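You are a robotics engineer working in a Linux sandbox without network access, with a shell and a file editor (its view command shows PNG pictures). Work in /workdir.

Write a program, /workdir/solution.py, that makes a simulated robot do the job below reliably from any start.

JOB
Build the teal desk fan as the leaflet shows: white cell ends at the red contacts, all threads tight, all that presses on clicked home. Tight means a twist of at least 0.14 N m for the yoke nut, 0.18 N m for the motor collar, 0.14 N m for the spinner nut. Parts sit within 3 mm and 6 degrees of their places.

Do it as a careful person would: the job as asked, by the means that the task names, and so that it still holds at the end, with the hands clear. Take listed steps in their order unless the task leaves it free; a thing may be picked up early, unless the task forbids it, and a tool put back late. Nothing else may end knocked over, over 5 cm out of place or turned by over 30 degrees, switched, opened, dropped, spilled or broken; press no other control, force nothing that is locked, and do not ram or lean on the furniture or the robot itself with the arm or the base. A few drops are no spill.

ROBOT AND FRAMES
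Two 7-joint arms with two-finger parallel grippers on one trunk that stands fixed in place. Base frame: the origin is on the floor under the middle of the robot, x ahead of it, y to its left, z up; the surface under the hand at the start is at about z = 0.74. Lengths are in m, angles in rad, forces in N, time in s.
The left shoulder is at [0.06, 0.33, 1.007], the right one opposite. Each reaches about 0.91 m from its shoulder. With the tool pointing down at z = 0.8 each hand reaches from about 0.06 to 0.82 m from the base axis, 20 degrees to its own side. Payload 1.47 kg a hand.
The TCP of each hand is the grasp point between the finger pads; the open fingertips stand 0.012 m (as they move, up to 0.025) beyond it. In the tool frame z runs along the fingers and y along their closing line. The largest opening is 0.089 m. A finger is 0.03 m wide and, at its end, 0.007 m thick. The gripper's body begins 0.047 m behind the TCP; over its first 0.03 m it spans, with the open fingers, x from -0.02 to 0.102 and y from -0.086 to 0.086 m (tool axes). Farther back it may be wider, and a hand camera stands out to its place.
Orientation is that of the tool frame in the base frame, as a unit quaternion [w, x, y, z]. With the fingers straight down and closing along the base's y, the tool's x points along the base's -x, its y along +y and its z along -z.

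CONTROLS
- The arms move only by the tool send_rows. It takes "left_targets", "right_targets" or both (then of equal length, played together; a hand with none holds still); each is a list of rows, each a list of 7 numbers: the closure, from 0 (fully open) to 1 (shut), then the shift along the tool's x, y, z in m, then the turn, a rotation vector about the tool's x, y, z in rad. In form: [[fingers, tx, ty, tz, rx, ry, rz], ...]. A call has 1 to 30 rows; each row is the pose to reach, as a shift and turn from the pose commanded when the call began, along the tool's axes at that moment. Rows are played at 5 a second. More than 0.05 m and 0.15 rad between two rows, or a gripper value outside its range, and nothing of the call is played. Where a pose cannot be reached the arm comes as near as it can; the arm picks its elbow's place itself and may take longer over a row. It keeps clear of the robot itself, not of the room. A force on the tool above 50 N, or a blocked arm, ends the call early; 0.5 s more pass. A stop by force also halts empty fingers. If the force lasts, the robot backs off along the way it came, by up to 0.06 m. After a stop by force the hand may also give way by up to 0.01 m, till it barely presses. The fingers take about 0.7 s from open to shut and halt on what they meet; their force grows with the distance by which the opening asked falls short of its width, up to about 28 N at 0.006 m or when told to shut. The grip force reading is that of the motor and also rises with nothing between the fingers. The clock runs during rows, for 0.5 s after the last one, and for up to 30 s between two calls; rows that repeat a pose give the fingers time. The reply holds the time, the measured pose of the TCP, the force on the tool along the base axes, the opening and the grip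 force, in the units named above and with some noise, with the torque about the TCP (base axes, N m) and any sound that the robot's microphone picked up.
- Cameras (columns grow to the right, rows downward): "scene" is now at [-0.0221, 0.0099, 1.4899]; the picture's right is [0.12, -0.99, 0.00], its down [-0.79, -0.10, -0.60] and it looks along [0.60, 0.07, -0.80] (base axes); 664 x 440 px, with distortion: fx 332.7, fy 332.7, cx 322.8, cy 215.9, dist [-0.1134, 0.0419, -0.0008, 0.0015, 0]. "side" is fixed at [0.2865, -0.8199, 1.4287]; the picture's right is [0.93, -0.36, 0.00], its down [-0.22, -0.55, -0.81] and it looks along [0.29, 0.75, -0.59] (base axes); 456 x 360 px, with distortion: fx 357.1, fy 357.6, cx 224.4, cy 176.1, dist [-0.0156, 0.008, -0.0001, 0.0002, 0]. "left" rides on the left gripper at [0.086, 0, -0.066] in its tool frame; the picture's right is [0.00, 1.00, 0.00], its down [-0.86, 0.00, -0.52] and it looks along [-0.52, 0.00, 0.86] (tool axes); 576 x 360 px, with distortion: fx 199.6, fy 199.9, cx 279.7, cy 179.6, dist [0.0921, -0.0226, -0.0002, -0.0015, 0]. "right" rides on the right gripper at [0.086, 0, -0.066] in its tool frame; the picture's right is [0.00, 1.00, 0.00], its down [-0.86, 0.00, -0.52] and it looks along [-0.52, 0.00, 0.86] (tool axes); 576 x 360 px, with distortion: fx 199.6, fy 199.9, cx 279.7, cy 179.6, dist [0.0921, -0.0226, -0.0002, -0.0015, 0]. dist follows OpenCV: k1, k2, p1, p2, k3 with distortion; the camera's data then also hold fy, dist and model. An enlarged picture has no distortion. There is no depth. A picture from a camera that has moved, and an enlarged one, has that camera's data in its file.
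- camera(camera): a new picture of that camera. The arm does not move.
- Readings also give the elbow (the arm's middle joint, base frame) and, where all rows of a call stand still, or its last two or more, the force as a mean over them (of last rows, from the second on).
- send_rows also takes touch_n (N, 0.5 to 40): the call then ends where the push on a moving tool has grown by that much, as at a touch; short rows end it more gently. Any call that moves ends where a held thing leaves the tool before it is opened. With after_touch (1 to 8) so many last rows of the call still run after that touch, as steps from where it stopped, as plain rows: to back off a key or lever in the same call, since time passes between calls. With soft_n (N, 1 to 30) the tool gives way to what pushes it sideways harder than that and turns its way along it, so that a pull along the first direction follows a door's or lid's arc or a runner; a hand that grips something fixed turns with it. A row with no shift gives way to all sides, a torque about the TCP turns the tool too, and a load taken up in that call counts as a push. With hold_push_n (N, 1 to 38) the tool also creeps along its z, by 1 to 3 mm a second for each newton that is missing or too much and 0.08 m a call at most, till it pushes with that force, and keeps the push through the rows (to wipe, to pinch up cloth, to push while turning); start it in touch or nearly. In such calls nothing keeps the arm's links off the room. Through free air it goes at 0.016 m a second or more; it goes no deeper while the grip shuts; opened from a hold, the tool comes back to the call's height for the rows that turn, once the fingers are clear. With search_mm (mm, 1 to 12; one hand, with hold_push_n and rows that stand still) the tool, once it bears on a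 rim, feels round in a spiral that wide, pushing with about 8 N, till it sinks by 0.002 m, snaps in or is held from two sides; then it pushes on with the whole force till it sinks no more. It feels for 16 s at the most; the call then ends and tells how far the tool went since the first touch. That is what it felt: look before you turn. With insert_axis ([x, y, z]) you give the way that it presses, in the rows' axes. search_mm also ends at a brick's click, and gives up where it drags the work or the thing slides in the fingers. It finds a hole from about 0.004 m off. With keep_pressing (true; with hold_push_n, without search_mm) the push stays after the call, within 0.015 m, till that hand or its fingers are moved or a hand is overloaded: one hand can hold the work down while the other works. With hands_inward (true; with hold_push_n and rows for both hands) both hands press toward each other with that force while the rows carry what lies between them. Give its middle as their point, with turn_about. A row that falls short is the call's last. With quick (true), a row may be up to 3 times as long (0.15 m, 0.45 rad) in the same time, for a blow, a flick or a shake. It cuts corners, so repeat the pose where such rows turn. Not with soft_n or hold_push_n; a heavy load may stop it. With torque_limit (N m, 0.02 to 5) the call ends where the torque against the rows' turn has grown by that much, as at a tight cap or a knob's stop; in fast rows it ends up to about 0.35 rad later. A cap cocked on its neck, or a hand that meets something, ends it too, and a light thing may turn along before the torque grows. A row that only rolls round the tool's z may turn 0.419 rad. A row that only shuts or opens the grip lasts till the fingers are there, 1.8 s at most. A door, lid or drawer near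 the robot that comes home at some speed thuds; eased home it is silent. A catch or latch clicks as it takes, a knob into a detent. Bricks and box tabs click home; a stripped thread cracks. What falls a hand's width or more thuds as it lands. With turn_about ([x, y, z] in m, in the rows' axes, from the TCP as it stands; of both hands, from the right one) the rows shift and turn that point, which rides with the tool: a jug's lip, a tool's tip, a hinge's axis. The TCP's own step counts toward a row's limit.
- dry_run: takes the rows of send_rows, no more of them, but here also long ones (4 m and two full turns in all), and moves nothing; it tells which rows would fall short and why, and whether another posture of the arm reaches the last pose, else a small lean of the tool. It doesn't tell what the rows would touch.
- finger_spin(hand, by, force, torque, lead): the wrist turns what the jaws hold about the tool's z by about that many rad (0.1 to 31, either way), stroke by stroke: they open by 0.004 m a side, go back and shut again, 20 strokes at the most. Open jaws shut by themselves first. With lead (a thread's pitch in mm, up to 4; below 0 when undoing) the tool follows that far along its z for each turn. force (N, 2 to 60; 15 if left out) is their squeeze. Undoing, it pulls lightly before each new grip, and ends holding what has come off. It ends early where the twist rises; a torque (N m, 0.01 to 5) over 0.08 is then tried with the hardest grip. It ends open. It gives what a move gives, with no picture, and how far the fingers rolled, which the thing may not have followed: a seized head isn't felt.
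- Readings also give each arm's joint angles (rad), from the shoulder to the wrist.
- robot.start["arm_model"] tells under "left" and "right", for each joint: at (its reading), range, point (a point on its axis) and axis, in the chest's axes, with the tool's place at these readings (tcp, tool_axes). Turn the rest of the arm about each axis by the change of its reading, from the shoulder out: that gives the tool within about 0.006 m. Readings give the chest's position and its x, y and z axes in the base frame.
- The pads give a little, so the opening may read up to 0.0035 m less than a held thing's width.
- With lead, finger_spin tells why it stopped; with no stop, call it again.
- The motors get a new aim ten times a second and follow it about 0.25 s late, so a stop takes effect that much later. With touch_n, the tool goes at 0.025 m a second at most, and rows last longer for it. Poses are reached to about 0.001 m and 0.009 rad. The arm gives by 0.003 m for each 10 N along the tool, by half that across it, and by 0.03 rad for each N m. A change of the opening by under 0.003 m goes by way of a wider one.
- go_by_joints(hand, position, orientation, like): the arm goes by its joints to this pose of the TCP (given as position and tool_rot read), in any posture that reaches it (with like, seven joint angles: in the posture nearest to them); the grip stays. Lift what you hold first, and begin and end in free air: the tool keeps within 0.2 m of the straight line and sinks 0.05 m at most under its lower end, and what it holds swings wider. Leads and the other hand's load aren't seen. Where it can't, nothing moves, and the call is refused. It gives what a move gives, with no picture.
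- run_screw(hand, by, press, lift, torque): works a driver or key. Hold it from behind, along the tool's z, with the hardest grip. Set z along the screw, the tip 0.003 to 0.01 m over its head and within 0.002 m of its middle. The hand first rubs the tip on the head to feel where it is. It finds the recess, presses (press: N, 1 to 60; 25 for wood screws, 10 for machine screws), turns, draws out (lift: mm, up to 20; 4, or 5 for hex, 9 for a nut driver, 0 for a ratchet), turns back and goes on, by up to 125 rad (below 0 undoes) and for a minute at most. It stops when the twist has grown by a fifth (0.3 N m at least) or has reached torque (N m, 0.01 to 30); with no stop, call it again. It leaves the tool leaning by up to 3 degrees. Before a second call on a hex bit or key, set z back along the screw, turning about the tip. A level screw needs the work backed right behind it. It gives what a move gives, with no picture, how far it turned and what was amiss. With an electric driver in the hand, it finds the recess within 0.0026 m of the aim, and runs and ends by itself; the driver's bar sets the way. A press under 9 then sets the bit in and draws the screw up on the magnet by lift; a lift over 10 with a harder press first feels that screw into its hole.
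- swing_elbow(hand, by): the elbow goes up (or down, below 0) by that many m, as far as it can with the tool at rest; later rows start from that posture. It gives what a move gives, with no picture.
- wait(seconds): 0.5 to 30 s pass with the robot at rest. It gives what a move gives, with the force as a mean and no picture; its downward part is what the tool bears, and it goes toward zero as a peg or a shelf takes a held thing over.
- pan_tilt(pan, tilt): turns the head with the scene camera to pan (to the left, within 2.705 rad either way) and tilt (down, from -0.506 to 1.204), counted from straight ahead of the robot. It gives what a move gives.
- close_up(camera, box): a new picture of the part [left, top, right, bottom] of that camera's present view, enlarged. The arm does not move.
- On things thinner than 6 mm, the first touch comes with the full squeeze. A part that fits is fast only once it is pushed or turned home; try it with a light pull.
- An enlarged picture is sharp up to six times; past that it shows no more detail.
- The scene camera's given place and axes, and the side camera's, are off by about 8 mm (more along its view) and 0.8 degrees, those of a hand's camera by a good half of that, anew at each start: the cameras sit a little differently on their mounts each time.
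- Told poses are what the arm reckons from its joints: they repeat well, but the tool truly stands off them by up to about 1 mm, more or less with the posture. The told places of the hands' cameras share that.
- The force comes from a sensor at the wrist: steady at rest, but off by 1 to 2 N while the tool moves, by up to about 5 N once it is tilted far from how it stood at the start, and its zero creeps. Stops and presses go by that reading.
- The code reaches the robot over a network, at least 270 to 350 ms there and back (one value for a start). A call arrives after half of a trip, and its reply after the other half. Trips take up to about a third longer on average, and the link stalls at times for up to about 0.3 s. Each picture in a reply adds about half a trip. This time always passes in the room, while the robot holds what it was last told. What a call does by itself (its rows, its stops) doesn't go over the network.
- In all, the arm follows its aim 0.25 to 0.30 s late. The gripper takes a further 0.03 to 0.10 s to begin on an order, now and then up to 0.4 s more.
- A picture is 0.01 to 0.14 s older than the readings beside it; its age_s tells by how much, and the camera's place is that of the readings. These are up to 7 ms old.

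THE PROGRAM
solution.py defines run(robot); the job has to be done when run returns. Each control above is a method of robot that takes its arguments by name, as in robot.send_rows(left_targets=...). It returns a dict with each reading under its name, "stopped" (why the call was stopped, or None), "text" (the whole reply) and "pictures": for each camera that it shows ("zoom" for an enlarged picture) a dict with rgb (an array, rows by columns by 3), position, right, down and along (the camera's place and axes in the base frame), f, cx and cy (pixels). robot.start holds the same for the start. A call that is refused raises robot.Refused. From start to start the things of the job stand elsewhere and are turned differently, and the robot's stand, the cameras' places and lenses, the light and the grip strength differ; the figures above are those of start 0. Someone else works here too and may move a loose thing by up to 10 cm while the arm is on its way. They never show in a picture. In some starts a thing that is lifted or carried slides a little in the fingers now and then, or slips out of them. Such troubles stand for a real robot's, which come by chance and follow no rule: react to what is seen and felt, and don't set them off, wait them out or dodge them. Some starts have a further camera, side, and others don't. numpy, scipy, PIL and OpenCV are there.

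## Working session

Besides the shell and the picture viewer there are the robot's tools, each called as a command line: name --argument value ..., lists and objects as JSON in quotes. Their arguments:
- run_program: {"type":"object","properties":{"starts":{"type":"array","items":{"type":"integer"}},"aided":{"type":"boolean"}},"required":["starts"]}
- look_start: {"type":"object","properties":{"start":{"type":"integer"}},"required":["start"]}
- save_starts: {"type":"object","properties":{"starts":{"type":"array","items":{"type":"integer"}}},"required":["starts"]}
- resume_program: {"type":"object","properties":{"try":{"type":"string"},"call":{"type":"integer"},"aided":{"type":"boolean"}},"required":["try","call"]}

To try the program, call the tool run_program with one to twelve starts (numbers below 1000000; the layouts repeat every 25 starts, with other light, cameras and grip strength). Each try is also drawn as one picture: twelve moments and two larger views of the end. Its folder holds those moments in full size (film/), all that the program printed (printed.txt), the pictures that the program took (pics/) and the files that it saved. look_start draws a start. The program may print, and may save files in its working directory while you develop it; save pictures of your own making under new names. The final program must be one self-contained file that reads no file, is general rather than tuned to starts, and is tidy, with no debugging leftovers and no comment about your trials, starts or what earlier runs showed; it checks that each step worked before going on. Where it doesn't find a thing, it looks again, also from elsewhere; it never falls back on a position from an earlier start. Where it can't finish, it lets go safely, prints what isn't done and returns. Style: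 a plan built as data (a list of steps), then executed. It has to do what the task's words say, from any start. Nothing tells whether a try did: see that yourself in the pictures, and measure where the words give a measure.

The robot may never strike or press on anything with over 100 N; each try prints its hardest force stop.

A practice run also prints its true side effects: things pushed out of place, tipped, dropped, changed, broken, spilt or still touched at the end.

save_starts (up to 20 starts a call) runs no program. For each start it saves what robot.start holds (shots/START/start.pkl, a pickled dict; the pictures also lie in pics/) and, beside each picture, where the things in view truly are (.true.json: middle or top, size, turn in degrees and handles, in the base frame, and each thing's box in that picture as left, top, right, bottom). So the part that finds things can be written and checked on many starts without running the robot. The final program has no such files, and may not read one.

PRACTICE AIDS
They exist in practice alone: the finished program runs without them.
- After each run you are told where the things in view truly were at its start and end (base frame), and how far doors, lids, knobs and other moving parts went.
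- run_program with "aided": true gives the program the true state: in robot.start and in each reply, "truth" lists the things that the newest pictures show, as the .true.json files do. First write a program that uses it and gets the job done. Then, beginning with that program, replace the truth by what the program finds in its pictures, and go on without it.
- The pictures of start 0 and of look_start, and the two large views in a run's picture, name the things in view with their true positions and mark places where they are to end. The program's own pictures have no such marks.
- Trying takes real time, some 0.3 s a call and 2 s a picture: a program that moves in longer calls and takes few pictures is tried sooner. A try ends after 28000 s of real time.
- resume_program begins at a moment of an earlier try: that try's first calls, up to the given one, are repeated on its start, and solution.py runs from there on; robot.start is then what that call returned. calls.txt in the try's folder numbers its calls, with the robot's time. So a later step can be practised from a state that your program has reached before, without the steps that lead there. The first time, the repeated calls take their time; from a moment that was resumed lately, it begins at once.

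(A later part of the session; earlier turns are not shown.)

```bash
cd /workdir; cat dev/hooks.py dev/build.py dev/lib.py dev/show.py dev/mont.py dev/tdet.py
```

```text
# ---- development only ----
import os, pickle, time, json, traceback
np.set_printoptions(precision=2, suppress=True, linewidth=200)
DEV = dict(calls=0, clock=0.0, n=0, t0=time.time())
CONFIG = __CONFIG__
LOG = open('log.txt', 'w')


def trace(*a):
    pic = next((x for x in a if isinstance(x, Picture)), None)
    sight = next((x for x in a if isinstance(x, Fit)), None)
    shape = next((x for x in a if isinstance(x, Shape)), None)
    tag = ''
    if pic is not None and sight is not None and a[0] != 'seen':
        DEV['n'] += 1
        tag = f"#{DEV['n']}"
        os.makedirs('fits', exist_ok=True)
        im = cv2.resize(pic.rgb[..., ::-1].astype(np.uint8), None, fx=1.5, fy=1.5, interpolation=cv2.INTER_CUBIC)
        view = sight.views[0]
        to_camera = inv(pic.camera) @ sight.pose
        if len(view.points):
            good = (np.abs(view.misses(to_camera)) < 1.5 * max(1, 0.25 * MM / view.grain)) & (view.weight > 0)
            for p, ok in zip(pic.pixels(apply(to_camera, view.points)), good):
                q = ((p + 0.5) * 1.5 - 0.5) * 16
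                cv2.circle(im, (int(q[0]), int(q[1])), 12, (0, 255, 255) if ok else (255, 0, 255), -1, cv2.LINE_AA, 4)
        cv2.putText(im, f'{tag} {a[0]} {a[1]}', (4, 16), 0, 0.55, (0, 255, 255), 1)
        cv2.imwrite(f"fits/{DEV['n']:03d}_{a[0]}_{a[1]}.jpg", im, [1, 92])
        names = {v: k for k, v in globals().items() if isinstance(v, Shape)}
        pickle.dump(dict(rgb=pic.rgb.astype(np.uint8), told=pic.told, camera=pic.camera, f=pic.f, centre=pic.centre, cast=pic.cast,
                         pose=sight.pose, shape=names.get(shape), call=DEV['calls'],
                         screens=[(next((n for s, n in names.items() if s.solids is solids), None), inv(b)) for solids, b in pic.screens],
                         arms=[(x.pose, x.gap) for x in DEV['builder'].arms]),
                    open(f"fits/{DEV['n']:03d}.pkl", 'wb'))
    words = [f'{x:.2f}' if isinstance(x, float) else str(x) for x in a if not isinstance(x, (Picture, Fit, Shape))]
    LOG.write(f"[{DEV['calls']} {DEV['clock']:.0f}s] {' '.join(words)} {tag}\n")
    LOG.flush()


class Counted:
    def __init__(self, robot):
        self.robot, self.Refused = robot, robot.Refused
        self.start = robot.start

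    def __getattr__(self, name):
        def call(**kw):
            DEV['calls'] += 1
            reply = getattr(self.robot, name)(**kw)
            DEV['clock'] = reply.get('clock', DEV['clock'])
            DEV['reply'] = reply
            with open('replies.txt', 'a') as f:
                f.write(f"[{DEV['calls']}] {name} {({k: v for k, v in kw.items() if 'targets' not in k})} {[(len(v), np.round(v[-1], 4).tolist()) for k, v in kw.items() if 'targets' in k]}\n{reply['text']}\n")
            if reply.get('truth'):
                DEV['truth'] = reply['truth']
            return reply
        return call


class Saver(pickle.Pickler):
    def persistent_id(self, x):
        if isinstance(x, Counted):
            return 'robot'
        if isinstance(x, Shape):
            return next(k for k, v in globals().items() if v is x)
        if isinstance(x, type) and globals().get(x.__name__) is x:
            return x.__name__
        return None


class Loader(pickle.Unpickler):
    def persistent_load(self, k):
        return DEV['robot'] if k == 'robot' else globals()[k]


def checkpoint(builder, number, name):
    view = builder.eyes.survey_view
    if view is not None:
        view.rgb = view.smooth = view.taken = None
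        view.clues, view.screens = {}, []
    Saver(open(f'ck_{name}.pkl', 'wb')).dump((builder.__dict__, number, DEV['calls']))
    trace('CHECKPOINT', name, 'call', DEV['calls'], 'real', round(time.time() - DEV['t0']))


def dev_steps(builder):
    DEV['builder'] = builder
    first = 0
    if CONFIG.get('resume'):
        state, first, DEV['calls'] = Loader(open(CONFIG['resume'], 'rb')).load()
        builder.__dict__.update(state)
    else:
        builder.prepare()
    for number in range(first, min(len(PLAN), CONFIG.get('until', 99))):
        checkpoint(builder, number, number)
        trace('=== STEP', number, PLAN[number].title)
        yield PLAN[number]
    checkpoint(builder, number + 1, number + 1)


_run = run


def run(robot):
    DEV['robot'] = Counted(robot)
    if CONFIG.get('resume'):
        DEV['robot'].start = pickle.load(open('/workdir/shots/0/start.pkl', 'rb'))
    try:
        _run(DEV['robot'])
    except Exception:
        print(traceback.format_exc()[-1200:])
    print('calls', DEV['calls'], 'real', round(time.time() - DEV['t0']), 'cpu', round(time.process_time()))
import sys,re
# build.py [resume=path] [until=N] [extra=file] | final
FILES=('geom','shape','parts','picture','detect','arm','world','eyes','grips','handler','builder')
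src=''.join(open(f'/workdir/src/{f}.py').read() for f in FILES)
cfg={k:(int(v) if v.isdigit() else v) for k,v in (a.split('=') for a in sys.argv[1:])}
if 'resume' in cfg: cfg['resume']='/workdir/runs/'+cfg['resume']
src+=open('/workdir/dev/hooks.py').read().replace('__CONFIG__',repr(cfg))
if 'extra' in cfg: src+=open('/workdir/dev/'+cfg['extra']).read()
compile(src,'solution.py','exec')
open('/workdir/solution.py','w').write(src)
import sys,pickle,os,time
sys.path.insert(0,'/workdir/dev')
for f in ('geom','shape','parts','picture','detect','arm','world','eyes'): exec(compile(open(f'/workdir/src/{f}.py').read(),f'/workdir/src/{f}.py','exec'))
from show import mont,lab
np.set_printoptions(precision=3,suppress=True,linewidth=170)
def draw(im,pic,shape,T,col=(0,255,255),k=1,off=(0,0)):
    ev=EdgeView(shape,pic,inv(pic.camera)@T)
    for p in pic.project(apply(T,ev.points)):
        q=((p-off+0.5)*k-0.5)*16; cv2.circle(im,(int(q[0]),int(q[1])),8,col,-1,cv2.LINE_AA,4)
def trace(*a): print(*[round(x,3) if isinstance(x,float) else x for x in a if not isinstance(x,(Fit,Picture,Shape))])
class R: pass
def fake(s):
    r=R(); r.start=pickle.load(open(f'/workdir/shots/{s}/start.pkl','rb')); return r
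import sys,pickle,cv2,numpy as np
def mont(ims,cols,out,scale=1):
    ims=[cv2.resize(i,None,fx=scale,fy=scale,interpolation=cv2.INTER_AREA if scale<1 else cv2.INTER_CUBIC) if scale!=1 else i for i in ims]
    h=max(i.shape[0] for i in ims);w=max(i.shape[1] for i in ims)
    rows=(len(ims)+cols-1)//cols
    M=np.zeros((rows*h,min(cols,len(ims))*w,3),np.uint8)
    for k,i in enumerate(ims): M[k//cols*h:k//cols*h+i.shape[0],k%cols*w:k%cols*w+i.shape[1]]=i
    cv2.imwrite(out,M)
def lab(i,t):
    i=np.ascontiguousarray(i);cv2.putText(i,str(t),(3,13),0,0.45,(0,255,255),1);return i
if __name__=='__main__':
    S=pickle.load(open(sys.argv[1],'rb'));tags=sys.argv[2].split(',')
    mont([lab(s[2]['rgb'][:,109:467,::-1],f'{k} {s[0]}') for k,s in enumerate(S) if s[0] in tags],int(sys.argv[3]),'/workdir/v/a.png')
import sys,cv2,numpy as np
# usage: mont.py out cols scale files...
out,cols,scale=sys.argv[1],int(sys.argv[2]),float(sys.argv[3])
ims=[cv2.imread(f) for f in sys.argv[4:]]
names=[f.split('/')[-1][:-4] for f in sys.argv[4:]]
ims=[cv2.resize(i,None,fx=scale,fy=scale,interpolation=cv2.INTER_AREA if scale<1 else cv2.INTER_CUBIC) for i in ims]
h=max(i.shape[0] for i in ims);w=max(i.shape[1] for i in ims)
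rows=(len(ims)+cols-1)//cols
M=np.zeros((rows*h,cols*w,3),np.uint8)
for k,i in enumerate(ims):
    i=i.copy();cv2.putText(i,names[k],(3,12),0,0.4,(0,255,255),1)
    M[k//cols*h:k//cols*h+i.shape[0],k%cols*w:k%cols*w+i.shape[1]]=i
cv2.imwrite(out,M)
from lib import *
BIG=[('base',BASE,'desk fan base'),('shell',SHELL,'base shell'),('drum',DRUM,'fan drum'),('grille',GRILLE,None),('yoke',YOKE,'fan yoke'),('impeller',IMPELLER,'desk fan impeller'),('cell',CELL,'fan cell'),('cell',CELL,'fan cell'),('rack',RACK,None)]
SMALL=[('board',BOARD,'dial board'),('collar',COLLAR,None),('motor',MOTOR,'fan motor'),('spinner',SPINNER,None),('nut',NUT,'yoke nut'),('knob',KNOB,'control knob'),('knob',KNOB,'control knob'),('cap',CAP,None),('weight',WEIGHT,'steel weight'),('weight',WEIGHT,'steel weight'),('clip',CLIP,'pivot clip'),('clip',CLIP,'pivot clip')]
run=sys.argv[1]
for s in map(int,sys.argv[2:]):
    V=pickle.load(open(f'../runs/{run}_start{s}/V.pkl','rb')); t=time.time()
    cast=colour_cast(V['full']['rgb'])
    w=Picture(V['wide'],cast=cast)
    T=search(LEAFLET,w,grid((0.85,0,TABLE_Z),0.25,0.01),yaws=[-0.04,0,0.04],keep=1)[0]
    lf=fit(LEAFLET,[w],T,on_level(LEAFLET),0.02); w.screen(LEAFLET,lf.pose)
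    T=search(BENCH,w,grid(apply(lf.pose,[-0.21,0,0]),0.1,0.01),yaws=[-0.02,0,0.02],keep=1)[0]
    bf=fit(BENCH,[w],T,on_level(BENCH),0.02)
    pic=Picture(mosaic(V['zooms']),cast=cast); im=pic.rgb[...,::-1].astype(np.uint8).copy()
    draw(im,pic,LEAFLET,lf.pose);draw(im,pic,BENCH,bf.pose); pic.screen(LEAFLET,lf.pose)
    out=f'start {s} cast {cast:.2f} leaf {lf.agreement:.2f} {(inv(bf.pose)@lf.pose)[:2,3]} bench {bf.agreement:.2f} {bf.pose[:2,3]} {math.degrees(yaw_of(bf.pose)):.1f}\n   '
    def places(shape):
        step=1.5*coarseness(shape); xy=np.mgrid[-0.39:0.36:step,-0.57:0.57:step].reshape(2,-1).T
        return apply(bf.pose,np.c_[xy,np.zeros(len(xy))])
    errs=[]
    def take(name,shape,tn,f):
        global out
        draw(im,pic,shape,f.pose); cv2.putText(im,f'{name} {f.score:.2f}',tuple(int(x) for x in pic.project(f.pose[:3,3])+(8,18)),0,0.4,(255,0,255),1)
        pic.screen(shape,f.pose); e=''
        tr=[x for x in V['truth'] if x['name']==tn]
        if tr:
            x=min(tr,key=lambda x:norm(x['centre'][:2]-f.pose[:2,3])); d=(f.pose[:2,3]-x['centre'][:2])*1000; a=math.degrees(wrap(yaw_of(f.pose)-math.radians(x['yaw']),shape.period or 1e-9))
            if (norm(d-np.median(errs,0))>12 if errs else 0) or (abs(a)>6 and name!='impeller'): e=f' ERR{d.round()},{a:.0f}'
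            errs.append(d)
        out+=f'{name} {f.score:.2f}{e} '
    for name,shape,tn in BIG:
        take(name,shape,tn,sightings(shape,pic,places(shape))[0])
    cands={shape:sightings(shape,pic,places(shape),keep=6) for shape in {x[1] for x in SMALL}}
    left=list(SMALL)
    while left:
        for shape in {x[1] for x in left}:
            for f in cands[shape]: f.score=score(shape,pic,f)
        item,f=max(((x,f) for x in left for f in cands[x[1]]),key=lambda z:z[1].score)
        take(*item,f); left.remove(item)
    rest=max((score(sh,pic,f),[x[0] for x in SMALL if x[1] is sh][0]) for sh in cands for f in cands[sh])
    print(out,'| rest',round(rest[0],2),rest[1],'t',round(time.time()-t))
    cv2.imwrite(f'/workdir/v/det{s}.png',im)
```

run_program --starts '[3,0,1,4]' --aided true

```text
start 3: the program ran to its end; ended at 183 s after 106 calls; force stops 0; side effects: none; picture: runs/008_start3/film.png
truly, at the start (base frame, m): desk fan base middle [0.597, -0.029, 0.75], turned -88.0 degrees; steel weight middle [0.668, -0.178, 0.75], turned -53.0 degrees; steel weight middle [0.399, -0.113, 0.75], turned -110.0 degrees; fan yoke middle [0.796, -0.363, 0.795], turned -91.0 degrees; fan drum middle [0.711, 0.195, 0.766], turned 77.0 degrees; fan motor middle [0.692, -0.331, 0.767], turned 160.0 degrees; desk fan impeller middle [0.429, 0.361, 0.749], turned -150.0 degrees; fan cell middle [0.477, -0.263, 0.749], turned -30.0 degrees; fan cell middle [0.591, -0.322, 0.749], turned -40.0 degrees; dial board middle [0.737, -0.506, 0.758], turned 66.0 degrees; base shell middle [0.478, 0.134, 0.765], turned -4.0 degrees; control knob middle [0.487, -0.073, 0.747], turned 128.0 degrees; control knob middle [0.702, -0.054, 0.747],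 turned -23.0 degrees; yoke nut middle [0.777, 0.043, 0.748], turned -147.0 degrees; pivot clip middle [0.548, -0.403, 0.747], turned 119.0 degrees; pivot clip middle [0.581, -0.506, 0.747], turned 158.0 degrees
truly, at the end (base frame, m): desk fan base middle [0.301, 0.013, 0.75], turned -91.0 degrees; steel weight middle [0.315, -0.038, 0.754], turned 89.0 degrees; steel weight middle [0.316, 0.063, 0.754], turned -91.0 degrees; fan yoke middle [0.796, -0.363, 0.795], turned -91.0 degrees; fan drum middle [0.711, 0.195, 0.766], turned 77.0 degrees; fan motor middle [0.692, -0.331, 0.767], turned 160.0 degrees; desk fan impeller middle [0.429, 0.361, 0.749], turned -150.0 degrees; fan cell middle [0.297, 0.013, 0.759], turned -91.0 degrees; fan cell middle [0.591, -0.322, 0.749], turned -40.0 degrees; dial board middle [0.737, -0.506, 0.758], turned 66.0 degrees; base shell middle [0.478, 0.134, 0.765], turned -4.0 degrees; control knob middle [0.487, -0.073, 0.747], turned 128.0 degrees; control knob middle [0.702, -0.054, 0.747], turned -23.0 degrees; yoke nut middle [0.777, 0.043, 0.748], turned -147.0 degrees; pivot clip middle [0.548, -0.403, 0.747], turned 119.0 degrees; pivot clip middle [0.581, -0.506, 0.747], turned 158.0 degrees
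cell: the cell1 cannot be reached
calls 106 real 210 cpu 26

start 0: the program ran to its end; ended at 178 s after 107 calls; force stops 0; side effects: none; picture: runs/008_start0/film.png
truly, at the start (base frame, m): desk fan base middle [0.594, -0.018, 0.75], turned -94.0 degrees; steel weight middle [0.637, -0.136, 0.75], turned -124.0 degrees; steel weight middle [0.579, -0.302, 0.75], turned 80.0 degrees; fan yoke middle [0.866, -0.342, 0.795], turned -89.0 degrees; fan drum middle [0.697, 0.224, 0.766], turned 176.0 degrees; fan motor middle [0.71, -0.287, 0.767], turned -166.0 degrees; desk fan impeller middle [0.517, 0.428, 0.749], turned 20.0 degrees; fan cell middle [0.632, -0.239, 0.755], turned -171.0 degrees; fan cell middle [0.406, -0.198, 0.749], turned -156.0 degrees; dial board middle [0.432, -0.3, 0.758], turned -84.0 degrees; base shell middle [0.483, 0.202, 0.765], turned 8.0 degrees; control knob middle [0.517, -0.174, 0.747], turned 124.0 degrees; control knob middle [0.762, -0.014, 0.747], turned -97.0 degrees; yoke nut middle [0.706, -0.148, 0.748], turned 92.0 degrees; pivot clip middle [0.749, -0.223, 0.747], turned 104.0 degrees; pivot clip middle [0.745, -0.356, 0.747], turned 61.0 degrees
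truly, at the end (base frame, m): desk fan base middle [0.321, 0.052, 0.75], turned -89.0 degrees; steel weight middle [0.336, 0.001, 0.754], turned -89.0 degrees; steel weight middle [0.335, 0.103, 0.754], turned 91.0 degrees; fan yoke middle [0.866, -0.342, 0.795], turned -89.0 degrees; fan drum middle [0.697, 0.224, 0.766], turned 176.0 degrees; fan motor middle [0.71, -0.287, 0.767], turned -166.0 degrees; desk fan impeller middle [0.517, 0.428, 0.749], turned 20.0 degrees; fan cell middle [0.632, -0.239, 0.755], turned -171.0 degrees; fan cell middle [0.317, 0.052, 0.758], turned -89.0 degrees; dial board middle [0.432, -0.3, 0.758], turned -84.0 degrees; base shell middle [0.483, 0.202, 0.765], turned 8.0 degrees; control knob middle [0.517, -0.174, 0.747], turned 124.0 degrees; control knob middle [0.762, -0.014, 0.747], turned -97.0 degrees; yoke nut middle [0.706, -0.148, 0.748], turned 92.0 degrees; pivot clip middle [0.749, -0.223, 0.747], turned 104.0 degrees; pivot clip middle [0.745, -0.356, 0.747], turned 61.0 degrees
cell: the cell2 cannot be reached
calls 107 real 207 cpu 28

start 1: the program ran to its end; ended at 196 s after 110 calls; force stops 0; side effects: none; picture: runs/008_start1/film.png
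truly, at the start (base frame, m): desk fan base middle [0.571, -0.009, 0.75], turned -94.0 degrees; steel weight middle [0.702, -0.409, 0.75], turned 174.0 degrees; steel weight middle [0.406, 0.037, 0.75], turned -132.0 degrees; fan yoke middle [0.773, -0.391, 0.795], turned -87.0 degrees; fan drum middle [0.738, 0.213, 0.766], turned 92.0 degrees; fan motor middle [0.566, 0.157, 0.767], turned 15.0 degrees; desk fan impeller middle [0.545, 0.393, 0.749], turned 138.0 degrees; fan cell middle [0.599, -0.235, 0.749], turned 102.0 degrees; fan cell middle [0.393, -0.166, 0.749], turned -138.0 degrees; dial board middle [0.414, -0.371, 0.758], turned 95.0 degrees; base shell middle [0.438, 0.185, 0.765], turned 109.0 degrees; control knob middle [0.696, -0.153, 0.747], turned -68.0 degrees; control knob middle [0.45, -0.285, 0.747], turned 176.0 degrees; yoke nut middle [0.694, -0.023, 0.748], turned -101.0 degrees; pivot clip middle [0.795, -0.28, 0.747], turned -3.0 degrees; pivot clip middle [0.537, -0.284, 0.747], turned -48.0 degrees
truly, at the end (base frame, m): desk fan base middle [0.312, -0.049, 0.75], turned -90.0 degrees; steel weight middle [0.327, -0.099, 0.754], turned -90.0 degrees; steel weight middle [0.327, 0.002, 0.754], turned 90.0 degrees; fan yoke middle [0.773, -0.391, 0.795], turned -87.0 degrees; fan drum middle [0.738, 0.213, 0.766], turned 92.0 degrees; fan motor middle [0.566, 0.157, 0.767], turned 15.0 degrees; desk fan impeller middle [0.545, 0.393, 0.749], turned 138.0 degrees; fan cell middle [0.599, -0.235, 0.749], turned 102.0 degrees; fan cell middle [0.309, -0.049, 0.758], turned -90.0 degrees; dial board middle [0.414, -0.371, 0.758], turned 95.0 degrees; base shell middle [0.438, 0.185, 0.765], turned 109.0 degrees; control knob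 middle [0.696, -0.153, 0.747], turned -68.0 degrees; control knob middle [0.45, -0.285, 0.747], turned 176.0 degrees; yoke nut middle [0.694, -0.023, 0.748], turned -101.0 degrees; pivot clip middle [0.795, -0.28, 0.747], turned -3.0 degrees; pivot clip middle [0.537, -0.284, 0.747], turned -48.0 degrees
cell: the cell2 cannot be reached
calls 110 real 218 cpu 26

start 4: the program ran to its end; ended at 304 s after 177 calls; force stops 0; side effects: none; picture: runs/008_start4/film.png
truly, at the start (base frame, m): desk fan base middle [0.595, -0.009, 0.75], turned -92.0 degrees; steel weight middle [0.609, -0.129, 0.75], turned 27.0 degrees; steel weight middle [0.587, -0.251, 0.75], turned -102.0 degrees; fan yoke middle [0.754, -0.367, 0.795], turned -96.0 degrees; fan drum middle [0.687, 0.174, 0.766], turned -77.0 degrees; fan motor middle [0.704, -0.048, 0.767], turned 76.0 degrees; desk fan impeller middle [0.423, 0.392, 0.749], turned 50.0 degrees; fan cell middle [0.55, -0.181, 0.755], turned -90.0 degrees; fan cell middle [0.405, -0.114, 0.749], turned 90.0 degrees; dial board middle [0.63, -0.452, 0.758], turned 165.0 degrees; base shell middle [0.378, 0.138, 0.765], turned 88.0 degrees; control knob middle [0.766, -0.2, 0.747], turned 136.0 degrees; control knob middle [0.634, -0.302, 0.747], turned 172.0 degrees; yoke nut middle [0.335, -0.163, 0.748], turned 136.0 degrees; pivot clip middle [0.496, -0.329, 0.747], turned -119.0 degrees; pivot clip middle [0.358, -0.305, 0.747], turned 2.0 degrees
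truly, at the end (base frame, m): desk fan base middle [0.283, -0.037, 0.75], turned -90.0 degrees; steel weight middle [0.297, 0.015, 0.754], turned 90.0 degrees; steel weight middle [0.297, -0.087, 0.754], turned -90.0 degrees; fan yoke middle [0.754, -0.367, 0.795], turned -96.0 degrees; fan drum middle [0.687, 0.174, 0.766], turned -77.0 degrees; fan motor middle [0.704, -0.048, 0.767], turned 76.0 degrees; desk fan impeller middle [0.423, 0.392, 0.749], turned 50.0 degrees; fan cell middle [0.313, -0.037, 0.76], turned -90.0 degrees; fan cell middle [0.279, -0.037, 0.757], turned -90.0 degrees; dial board middle [0.241, -0.037, 0.766], turned 91.0 degrees; base shell middle [0.283, -0.037, 0.772], turned -90.0 degrees; control knob middle [0.766, -0.2, 0.747], turned 136.0 degrees; control knob middle [0.634, -0.302, 0.747], turned 172.0 degrees; yoke nut middle [0.335, -0.163, 0.748], turned 136.0 degrees; pivot clip middle [0.496, -0.329, 0.747], turned -119.0 degrees; pivot clip middle [0.358, -0.305, 0.747], turned 2.0 degrees
calls 177 real 339 cpu 30
```

```bash
cd /workdir/runs/008_start4; cut -c1-260 log.txt | grep -v "seen " | grep -v "^[a-z]" | head -230
```

```text
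[10 9s] CHECKPOINT 0 call 10 real 53 
[10 9s] === STEP 0 base 
[18 46s] spot base 0.79 #1
[18 46s] spot base 0.74 #2
[18 46s] spot base 0.71 #3
[18 46s] spot base 0.77 #4
[18 46s] calibrate left 0.80 [ 2.87  3.04 -2.91 -2.57  6.33 -1.2 ] 
[19 46s] spot cell1 0.79 #5
[19 46s] spot motor 0.73 #6
[19 46s] spot nut 0.85 #7
[19 46s] site [ 0.28 -0.04  0.74] 0.11 
[21 53s] spot base 0.84 #8
[21 53s] spot weight1 1.00 #9
[22 56s] steer [-0.38 -0.25 -0.75 -1.97  2.03 -2.16] 
[23 57s] approach base [-0.16  0.15  0.9  -2.    0.03 -2.16] [ 0.   0.1 -0.1] 
[24 59s] shut base 72.80 73.30 [ 0.3  0.  -0.2] None 
[29 68s] set down [ 0.23 -0.33 -0.4 ] [0.1 0.2 0.2] 
[40 87s] spot base 0.87 #10
[40 87s] spot base 0.84 #11
[40 87s] spot base 0.82 #12
[40 87s] spot base 0.83 #13
[40 87s] calibrate right 0.80 [-0.57  2.64  0.03  3.59 -3.74 -3.06] 
[41 87s] CHECKPOINT 1 call 41 real 134 
[41 87s] === STEP 1 weight 
[43 94s] spot weight1 0.97 #14
[43 94s] spot cell2 0.57 #15
[43 94s] spot weight2 0.32 #16
[44 97s] steer [ 1.09 -0.27  0.08 -3.37  5.35 -4.59] 
[45 98s] steer [-0.26  0.38  0.19  0.95 -3.89  6.08] 
[46 99s] approach weight1 [ 0.38 -0.41 -0.81  0.95 -3.88 -4.59] [0.  0.  0.2] 
[47 101s] shut weight1 64.00 64.00 [-0.5 -0.1  0.3] None 
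[50 105s] held weight1 0.90 [-1.67  0.34  0.83  0.13 35.49 -1.4 ] #17
[51 105s] host base 0.65 [ 0.3  -0.55  0.    0.    0.    1.07] #18
[52 108s] steer [ 0.01  0.36  0.04  0.87 -5.43  0.91] 
[53 109s] steer [-0.39 -0.64  0.26  0.72  3.05 -7.58] 
[55 112s] lower [-0.46  0.79  3.84] [-0.4  0.3 -1.1] clock: 111.5
[56 113s] press [-0.36  0.29  1.04] [-0.4  0.1 -0.8]  
[57 114s] press [-0.06  0.49 -0.46] [-0.7 -0.5  2. ]  
[58 116s] press [ 0.14  0.79 -0.66] [-1.9 -2.7  9.7]  
[59 117s] eased [ 0.34  0.89 -0.56] [-1.   0.2  4.9] 
[62 120s] after weight1 0.83 [ -52.19   14.62    3.44    1.84   -3.55 3138.3 ] #19
[62 120s] CHECKPOINT 2 call 62 real 162 
[62 120s] === STEP 2 weight 
[64 124s] spot weight2 0.98 #20
[64 124s] spot knob2 0.90 #21
[64 124s] spot clip2 0.65 #22
[65 127s] steer [ 0.58  0.33 -0.51 -1.56 -1.26 -1.55] 
[66 128s] approach weight2 [ 0.71 -0.01 -0.61 -2.81  0.3  -1.55] [-0.6  0.   0.4] 
[67 130s] shut weight2 64.00 64.00 [-0.3 -0.1  0.1] None 
[71 135s] held weight2 0.89 [-0.84  0.28  0.45  0.44 30.02 -1.07] #23
[72 135s] host base 0.77 [ 0.36  1.47  0.    0.    0.   -3.81] #24
[73 138s] steer [ 0.6   1.58 -0.13  1.33 -3.17  1.37] 
[74 140s] steer [-0.59 -0.72  0.79  1.33 -3.17  1.37] 
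[76 143s] lower [-0.18  0.21 -0.52] [-0.1 -0.2  0.1] clock: 142.6
[77 144s] press [-0.08  0.41 -0.72] [-1.9 -2.1  7.8]  
[78 146s] press [ 0.42  0.91 -0.72] [-3.7 -4.1 14.5]  
[79 147s] press [ 0.72  1.51 -1.42] [-3.9 -4.8 19.8]  
[80 148s] eased [ 0.82  1.61 -1.32] [-0.6 -1.1  7.3] 
[83 152s] after weight2 0.89 [   50.78    14.93     2.68    -9.4      2.03 -3137.68] #25
[83 152s] CHECKPOINT 3 call 83 real 188 
[83 152s] === STEP 3 cell 
[85 157s] spot cell1 0.94 #26
[86 160s] steer [-0.31  0.76  0.62  0.46 -1.41  0.72] 
[87 161s] steer [-0.51 -0.34  0.54 -2.37 -1.41  0.72] 
[88 162s] approach cell1 [-0.01 -1.19 -0.55  0.46 -1.41  0.72] [-0.5  0.2  0. ] 
[89 164s] shut cell1 18.00 18.40 [-0.6  0.1  0.2] None 
[93 171s] held cell1 0.82 [ -0.12   0.32  -0.21  -0.04 -10.6    1.21] #27
[94 171s] host base 0.70 [0.07 0.29 0.   0.   0.   2.88] #28
[95 173s] steer [ 0.21  0.17 -0.11 -1.84  2.11  2.43] 
[96 174s] steer [ 0.3   0.37  0.09 -1.84  2.11  2.43] 
[98 177s] lower [0.33 0.09 6.19] [-0.3  0.3 -1. ] clock: 177.1
[99 179s] press [0.33 0.19 6.09] [-1.9 -2.3  5. ]  
[100 180s] press [0.43 0.19 3.09] [-2.1 -2.5  6. ]  
[101 181s] press [0.43 0.49 0.59] [-2.4 -2.4  5.8]  
[102 182s] eased [0.53 0.59 0.59] [-2.3 -2.3  5.9] 
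[105 186s] after cell1 0.84 [-0.68 -3.27  8.19 -0.44 -0.7  -3.49] #29
[105 186s] CHECKPOINT 4 call 105 real 218 
[105 186s] === STEP 4 cell 
[107 191s] spot cell2 0.69 #30
[107 191s] spot rack 0.76 #31
[108 194s] steer [ 0.42 -0.52 -0.42 -1.95  0.02  3.39] 
[109 196s] approach cell2 [-0.59 -0.65  0.28  0.89 -0.05 -6.5 ] [-0.4 -0.1  0.2] 
[110 197s] shut cell2 18.40 18.40 [-0.3 -0.1  0.4] None 
[114 206s] set down [0.02 0.19 1.16] [-0.3 -0.2  0.6] 
[118 210s] spot cell2 0.85 #32
[119 212s] steer [ 0.67  0.4   0.08 -6.72 -0.77  0.34] 
[120 213s] steer [ 0.3   0.06 -0.33  6.44 -3.3   2.35] 
[121 215s] approach cell2 [ 0.03  0.12 -0.04 -5.27  1.75 -8.42] [-0.5  0.1  0.4] 
[122 216s] shut cell2 18.00 18.40 [-0.4 -0.2  0.2] None 
[125 221s] held cell2 0.82 [-0.7   0.32  0.6   0.13 -9.23 10.86] #33
[126 221s] host base 0.72 [-0.16  0.01  0.    0.    0.    1.19] #34
[127 224s] steer [-0.04 -0.32  0.07 -1.93  3.23 -7.73] 
[128 225s] steer [ 0.45  0.59  0.37 -4.78 -5.24  3.59] 
[130 228s] lower [-0.52 -0.34 11.47] [-0.4 -0.7 -0.2] clock: 227.7
[131 229s] press [-0.22 -0.14  9.17] [-0.5 -0.3 -0.3]  
[132 230s] press [0.08 0.06 7.57] [-1.3 -1.7  4.3]  
[133 232s] press [0.48 0.06 4.77] [-1.8 -2.   5.7]  
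[134 233s] eased [0.48 0.06 4.77] [-0.9 -0.9  3.3] 
[137 236s] after cell2 0.90 [-0.31 30.34 12.37 -5.13  4.66  3.51] #35
[137 236s] CHECKPOINT 5 call 137 real 269 
[137 236s] === STEP 5 dial board 
[139 242s] spot board 0.95 #36
[139 242s] spot collar 0.53 #37
[140 244s] steer [-0.56  0.85 -0.43 -1.59 -1.21  4.37] 
[141 245s] steer [ 0.47  0.06  1.38 -0.   -0.    4.37] 
[142 247s] approach board [-0.36 -0.34 -0.42  0.    0.   -2.83] [-0.2 -0.2  0.1] 
[143 249s] shut board 50.00 49.70 [-0.3  0.   0.6] None 
[147 256s] held board 0.74 [  0.4    0.44  -0.38   2.84 -15.67   0.35] #38
[148 256s] host base 0.80 [0.83 1.02 0.   0.   0.   2.76] #39
[149 258s] steer [ 0.29  0.21  0.19 -0.85 -0.33  3.24] 
[150 259s] steer [ 0.29 -0.59 -0.01 -0.79 -0.32 -4.76] 
[152 262s] lower [0.21 0.11 3.19] [-0.5 -0.1  0. ] clock: 261.9
[153 263s] press [ 0.11 -0.19  1.29] [-0.9 -2.7  4.2]  
[154 264s] press [0.11 0.01 1.19] [-2.5 -4.1 11.1]  
[155 266s] press [0.51 0.41 0.39] [-3.9 -6.4 17.5]  
[156 267s] eased [0.61 0.41 0.49] [-1.8  0.   5.1] 
[159 271s] after board 0.71 [ -0.31 -41.73   7.49   2.32   0.8    9.1 ] #40
[159 271s] CHECKPOINT 6 call 159 real 308 
[159 271s] === STEP 6 shell 
[161 276s] spot shell 0.81 #41
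[162 279s] steer [ 0.35  0.26  0.37  2.   -0.03  8.35] 
[163 281s] approach shell [-0.14  0.47 -0.43  2.   -0.03 -1.65] [-0.4 -0.1  0.4] 
[164 282s] shut shell 7.60 8.00 [-0.3  0.1  0. ] None 
[167 288s] held shell 0.85 [ 0.41  0.17 -0.13  0.42  0.09 -4.34] #42
[168 288s] host base 0.62 [ 0.51  0.45  0.    0.    0.   -1.17] #43
[169 291s] steer [-0.18 -0.15 -0.17 -0.41  1.95 -2.07] 
[170 295s] lower [-0.13  0.05  2.23] [ 0.4  0.  -2.2] clock: 294.8
[171 296s] press [-0.13  0.15  2.13] [-1.9 -2.3  4.8]  
[172 298s] press [0.07 0.35 2.13] [-3.7 -5.  11.5]  
[173 299s] press [0.17 0.55 2.13] [-3.9 -5.7 17.8]  
[174 300s] eased [0.17 0.65 2.13] [-1.2 -2.2  8.1] 
[177 304s] after shell 0.89 [-0.71  0.34  7.13  0.07  2.42 -1.2 ] #44
[177 304s] CHECKPOINT 7 call 177 real 339 
```

View /workdir/runs/008_start4/film.png

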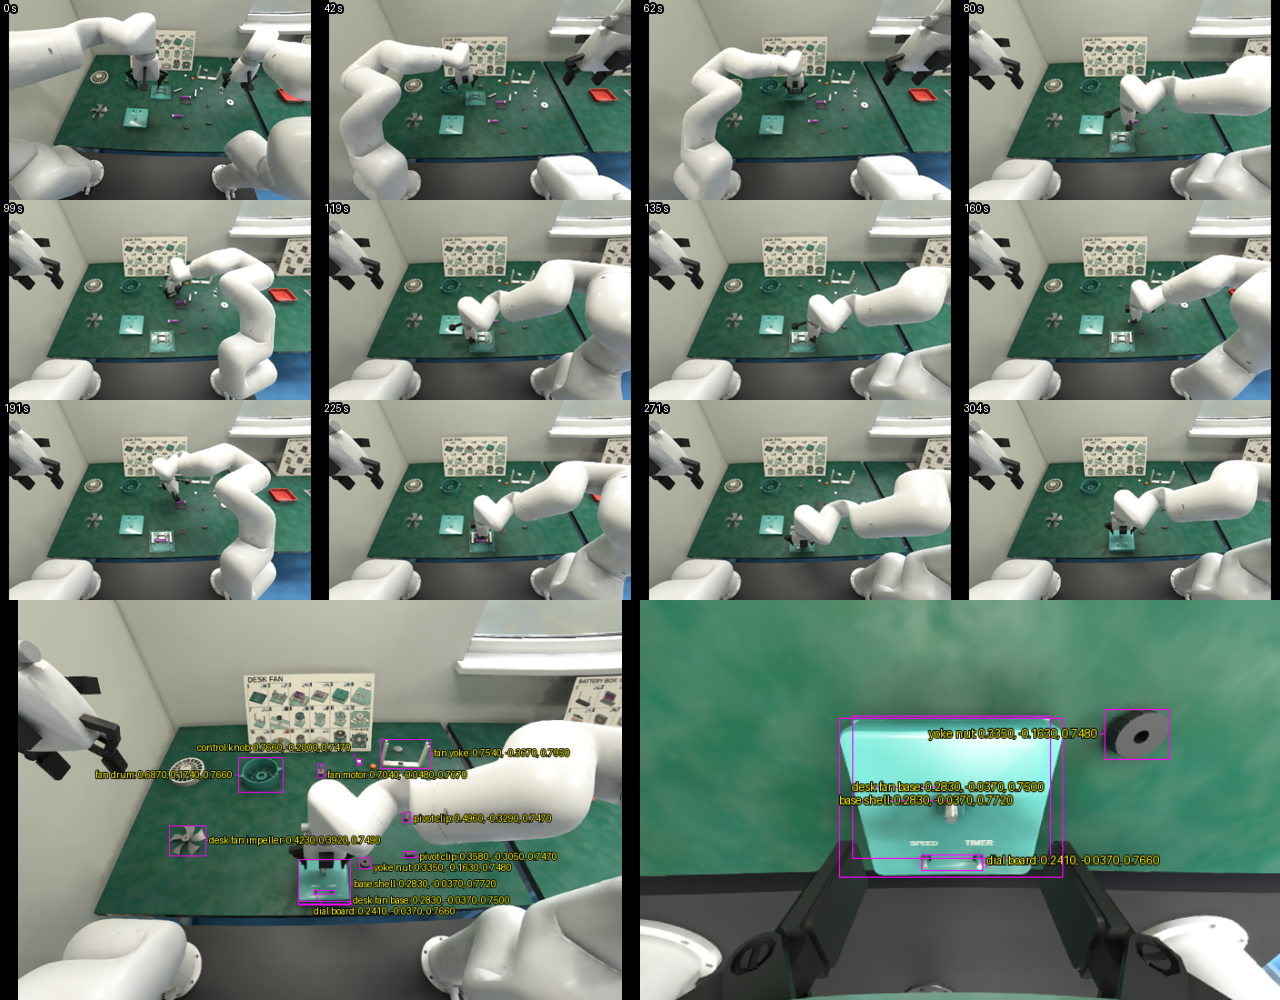

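```bash
cd /workdir/runs/008_start4; awk '/^\[(55|56|57|58|98|99|100|101|102|133|153|154|155|171|172|173)\]/{p=1;print;next} /^\[[0-9]+\]/{p=0} p' replies.txt | grep -v "^left\|elbow\|chest\|head pan\|joint" | cut -c1-250; grep -ci "click" replies.txt ../008_start[013]/replies.txt
```

```text
[55] send_rows {'touch_n': 4} [(5, [1.0, 0.0012, 0.0005, 0.0142, 0.0009, 0.0031, 0.0023])]
clock: 111.5
right_position: [0.2943, 0.0141, 0.779]
right_tool_rot: [0.014, 0.708, 0.706, -0.014]
right_wrist_force: [-0.4, 0.3, -1.1]
right_wrist_torque: [-0.03, -0.05, 0.0]
right_finger_gap: 0.064
right_grip_force: 27.9
stopped in row 5 (right hand): the force on the tool changed by as much as was asked; the commanded pose now lies on the row's line, as far along as the tool got
[56] send_rows {} [(3, [1.0, 0.0001, -0.0, 0.003, 0.0, 0.0, 0.0])]
clock: 113.0
right_position: [0.2944, 0.0136, 0.7762]
right_tool_rot: [0.014, 0.708, 0.706, -0.014]
right_wrist_force: [-0.4, 0.1, -0.8]
right_wrist_torque: [-0.01, -0.06, 0.0]
right_finger_gap: 0.064
right_grip_force: 28.2
[57] send_rows {} [(3, [1.0, 0.0001, -0.0, 0.003, 0.0, 0.0, 0.0])]
clock: 114.5
right_position: [0.2947, 0.0138, 0.7747]
right_tool_rot: [0.014, 0.708, 0.706, -0.014]
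right_wrist_force: [-0.7, -0.5, 2.0]
right_wrist_torque: [0.03, -0.07, -0.01]
right_finger_gap: 0.064
right_grip_force: 27.5
[58] send_rows {} [(3, [1.0, 0.0001, -0.0, 0.003, 0.0, 0.0, 0.0])]
clock: 115.9
right_position: [0.2949, 0.0141, 0.7745]
right_tool_rot: [0.014, 0.708, 0.706, -0.014]
right_wrist_force: [-1.9, -2.7, 9.7]
right_wrist_torque: [-0.02, 0.0, -0.02]
right_finger_gap: 0.064
right_grip_force: 27.5
[98] send_rows {'touch_n': 4} [(7, [1.0, 0.0003, -0.0007, 0.0199, -0.0018, 0.0021, 0.0024])]
clock: 177.1
right_position: [0.2776, -0.0391, 0.7816]
right_tool_rot: [-0.004, 0.708, 0.706, 0.004]
right_wrist_force: [-0.3, 0.3, -1.0]
right_wrist_torque: [-0.02, -0.07, 0.01]
right_finger_gap: 0.018
right_grip_force: 27.9
stopped in row 6 (right hand): the force on the tool changed by as much as was asked; the commanded pose now lies on the row's line, as far along as the tool got
[99] send_rows {} [(3, [1.0, -0.0, 0.0, 0.003, 0.0, 0.0, 0.0])]
clock: 178.6
right_position: [0.2776, -0.039, 0.7815]
right_tool_rot: [-0.004, 0.708, 0.706, 0.004]
right_wrist_force: [-1.9, -2.3, 5.0]
right_wrist_torque: [-0.01, -0.01, 0.01]
right_finger_gap: 0.018
right_grip_force: 28.1
[100] send_rows {} [(2, [1.0, -0.0, 0.0, 0.003, 0.0, 0.0, 0.0])]
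clock: 179.9
right_position: [0.2777, -0.039, 0.7785]
right_tool_rot: [-0.004, 0.708, 0.706, 0.004]
right_wrist_force: [-2.1, -2.5, 6.0]
right_wrist_torque: [-0.01, 0.0, 0.01]
right_finger_gap: 0.018
right_grip_force: 27.7
[101] send_rows {} [(3, [1.0, -0.0, 0.0, 0.003, 0.0, 0.0, 0.0])]
clock: 181.4
right_position: [0.2777, -0.0387, 0.776]
right_tool_rot: [-0.004, 0.708, 0.706, 0.004]
right_wrist_force: [-2.4, -2.4, 5.8]
right_wrist_torque: [-0.06, -0.05, 0.02]
right_finger_gap: 0.018
right_grip_force: 27.7
heard: snap
[102] send_rows {} [(1, [1.0, 0.0, -0.0, -0.0008, 0.0, 0.0, 0.0])]
clock: 182.4
right_position: [0.2778, -0.0386, 0.776]
right_tool_rot: [-0.004, 0.708, 0.706, 0.004]
right_wrist_force: [-2.3, -2.3, 5.9]
right_wrist_torque: [-0.06, -0.04, 0.0]
right_finger_gap: 0.018
right_grip_force: 27.8
[133] send_rows {} [(3, [1.0, -0.0, 0.0, 0.003, 0.0, 0.0, 0.0])]
clock: 231.8
right_position: [0.3121, -0.0393, 0.7815]
right_tool_rot: [0.001, 0.71, -0.705, 0.001]
right_wrist_force: [-1.8, -2.0, 5.7]
right_wrist_torque: [-0.01, -0.02, 0.01]
right_finger_gap: 0.018
right_grip_force: 27.3
[153] send_rows {} [(2, [1.0, -0.0, -0.0, 0.003, 0.0, 0.0, 0.0])]
clock: 263.2
right_position: [0.24, -0.038, 0.7851]
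right_tool_rot: [0.0, 1.0, 0.004, 0.006]
right_wrist_force: [-0.9, -2.7, 4.2]
right_wrist_torque: [0.07, 0.06, 0.0]
right_finger_gap: 0.05
right_grip_force: 28.3
heard: snap
[154] send_rows {} [(2, [1.0, -0.0, -0.0, 0.003, 0.0, 0.0, 0.0])]
clock: 264.5
right_position: [0.24, -0.0378, 0.785]
right_tool_rot: [0.0, 1.0, 0.004, 0.007]
right_wrist_force: [-2.5, -4.1, 11.1]
right_wrist_torque: [-0.01, 0.06, -0.02]
right_finger_gap: 0.05
right_grip_force: 28.0
[155] send_rows {} [(3, [1.0, -0.0, -0.0, 0.003, 0.0, 0.0, 0.0])]
clock: 266.0
right_position: [0.2404, -0.0374, 0.7842]
right_tool_rot: [0.002, 1.0, 0.003, 0.009]
right_wrist_force: [-3.9, -6.4, 17.5]
right_wrist_torque: [-0.13, 0.03, -0.05]
right_finger_gap: 0.05
right_grip_force: 27.5
[171] send_rows {} [(2, [1.0, 0.0, -0.0, 0.003, 0.0, 0.0, 0.0])]
clock: 296.0
right_position: [0.2963, -0.0372, 0.805]
right_tool_rot: [0.001, 1.0, -0.004, -0.001]
right_wrist_force: [-1.9, -2.3, 4.8]
right_wrist_torque: [-0.03, -0.03, 0.01]
right_finger_gap: 0.0076
right_grip_force: 28.4
[172] send_rows {} [(3, [1.0, 0.0, -0.0, 0.003, 0.0, 0.0, 0.0])]
clock: 297.5
right_position: [0.2965, -0.037, 0.805]
right_tool_rot: [0.001, 1.0, -0.003, -0.001]
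right_wrist_force: [-3.7, -5.0, 11.5]
right_wrist_torque: [-0.08, 0.04, 0.01]
right_finger_gap: 0.0076
right_grip_force: 28.4
[173] send_rows {} [(3, [1.0, 0.0, -0.0, 0.003, 0.0, 0.0, 0.0])]
clock: 299.0
right_position: [0.2966, -0.0368, 0.805]
right_tool_rot: [0.0, 1.0, -0.004, 0.0]
right_wrist_force: [-3.9, -5.7, 17.8]
right_wrist_torque: [-0.13, 0.07, 0.01]
right_finger_gap: 0.0076
right_grip_force: 27.5
replies.txt:0
../008_start0/replies.txt:0
../008_start1/replies.txt:0
../008_start3/replies.txt:0
```

```bash
cd /workdir/runs/008_start4; python ../../dev/mont.py /workdir/v/a.png 3 0.55 fits/017*.jpg fits/018*.jpg fits/019*.jpg fits/027*.jpg fits/029*.jpg fits/035*.jpg fits/038*.jpg fits/040*.jpg fits/042*.jpg fits/043*.jpg fits/044*.jpg; cat calls.txt | sed -n 50,62p
```

```text
50 105.5 s close_up
51 105.9 s close_up
52 107.6 s send_rows
53 108.7 s send_rows
54 109.8 s send_rows
55 111.5 s send_rows
56 113.0 s send_rows
57 114.5 s send_rows
58 115.9 s send_rows
59 117.0 s send_rows
60 119.3 s send_rows
61 120.5 s send_rows
62 120.9 s close_up
```

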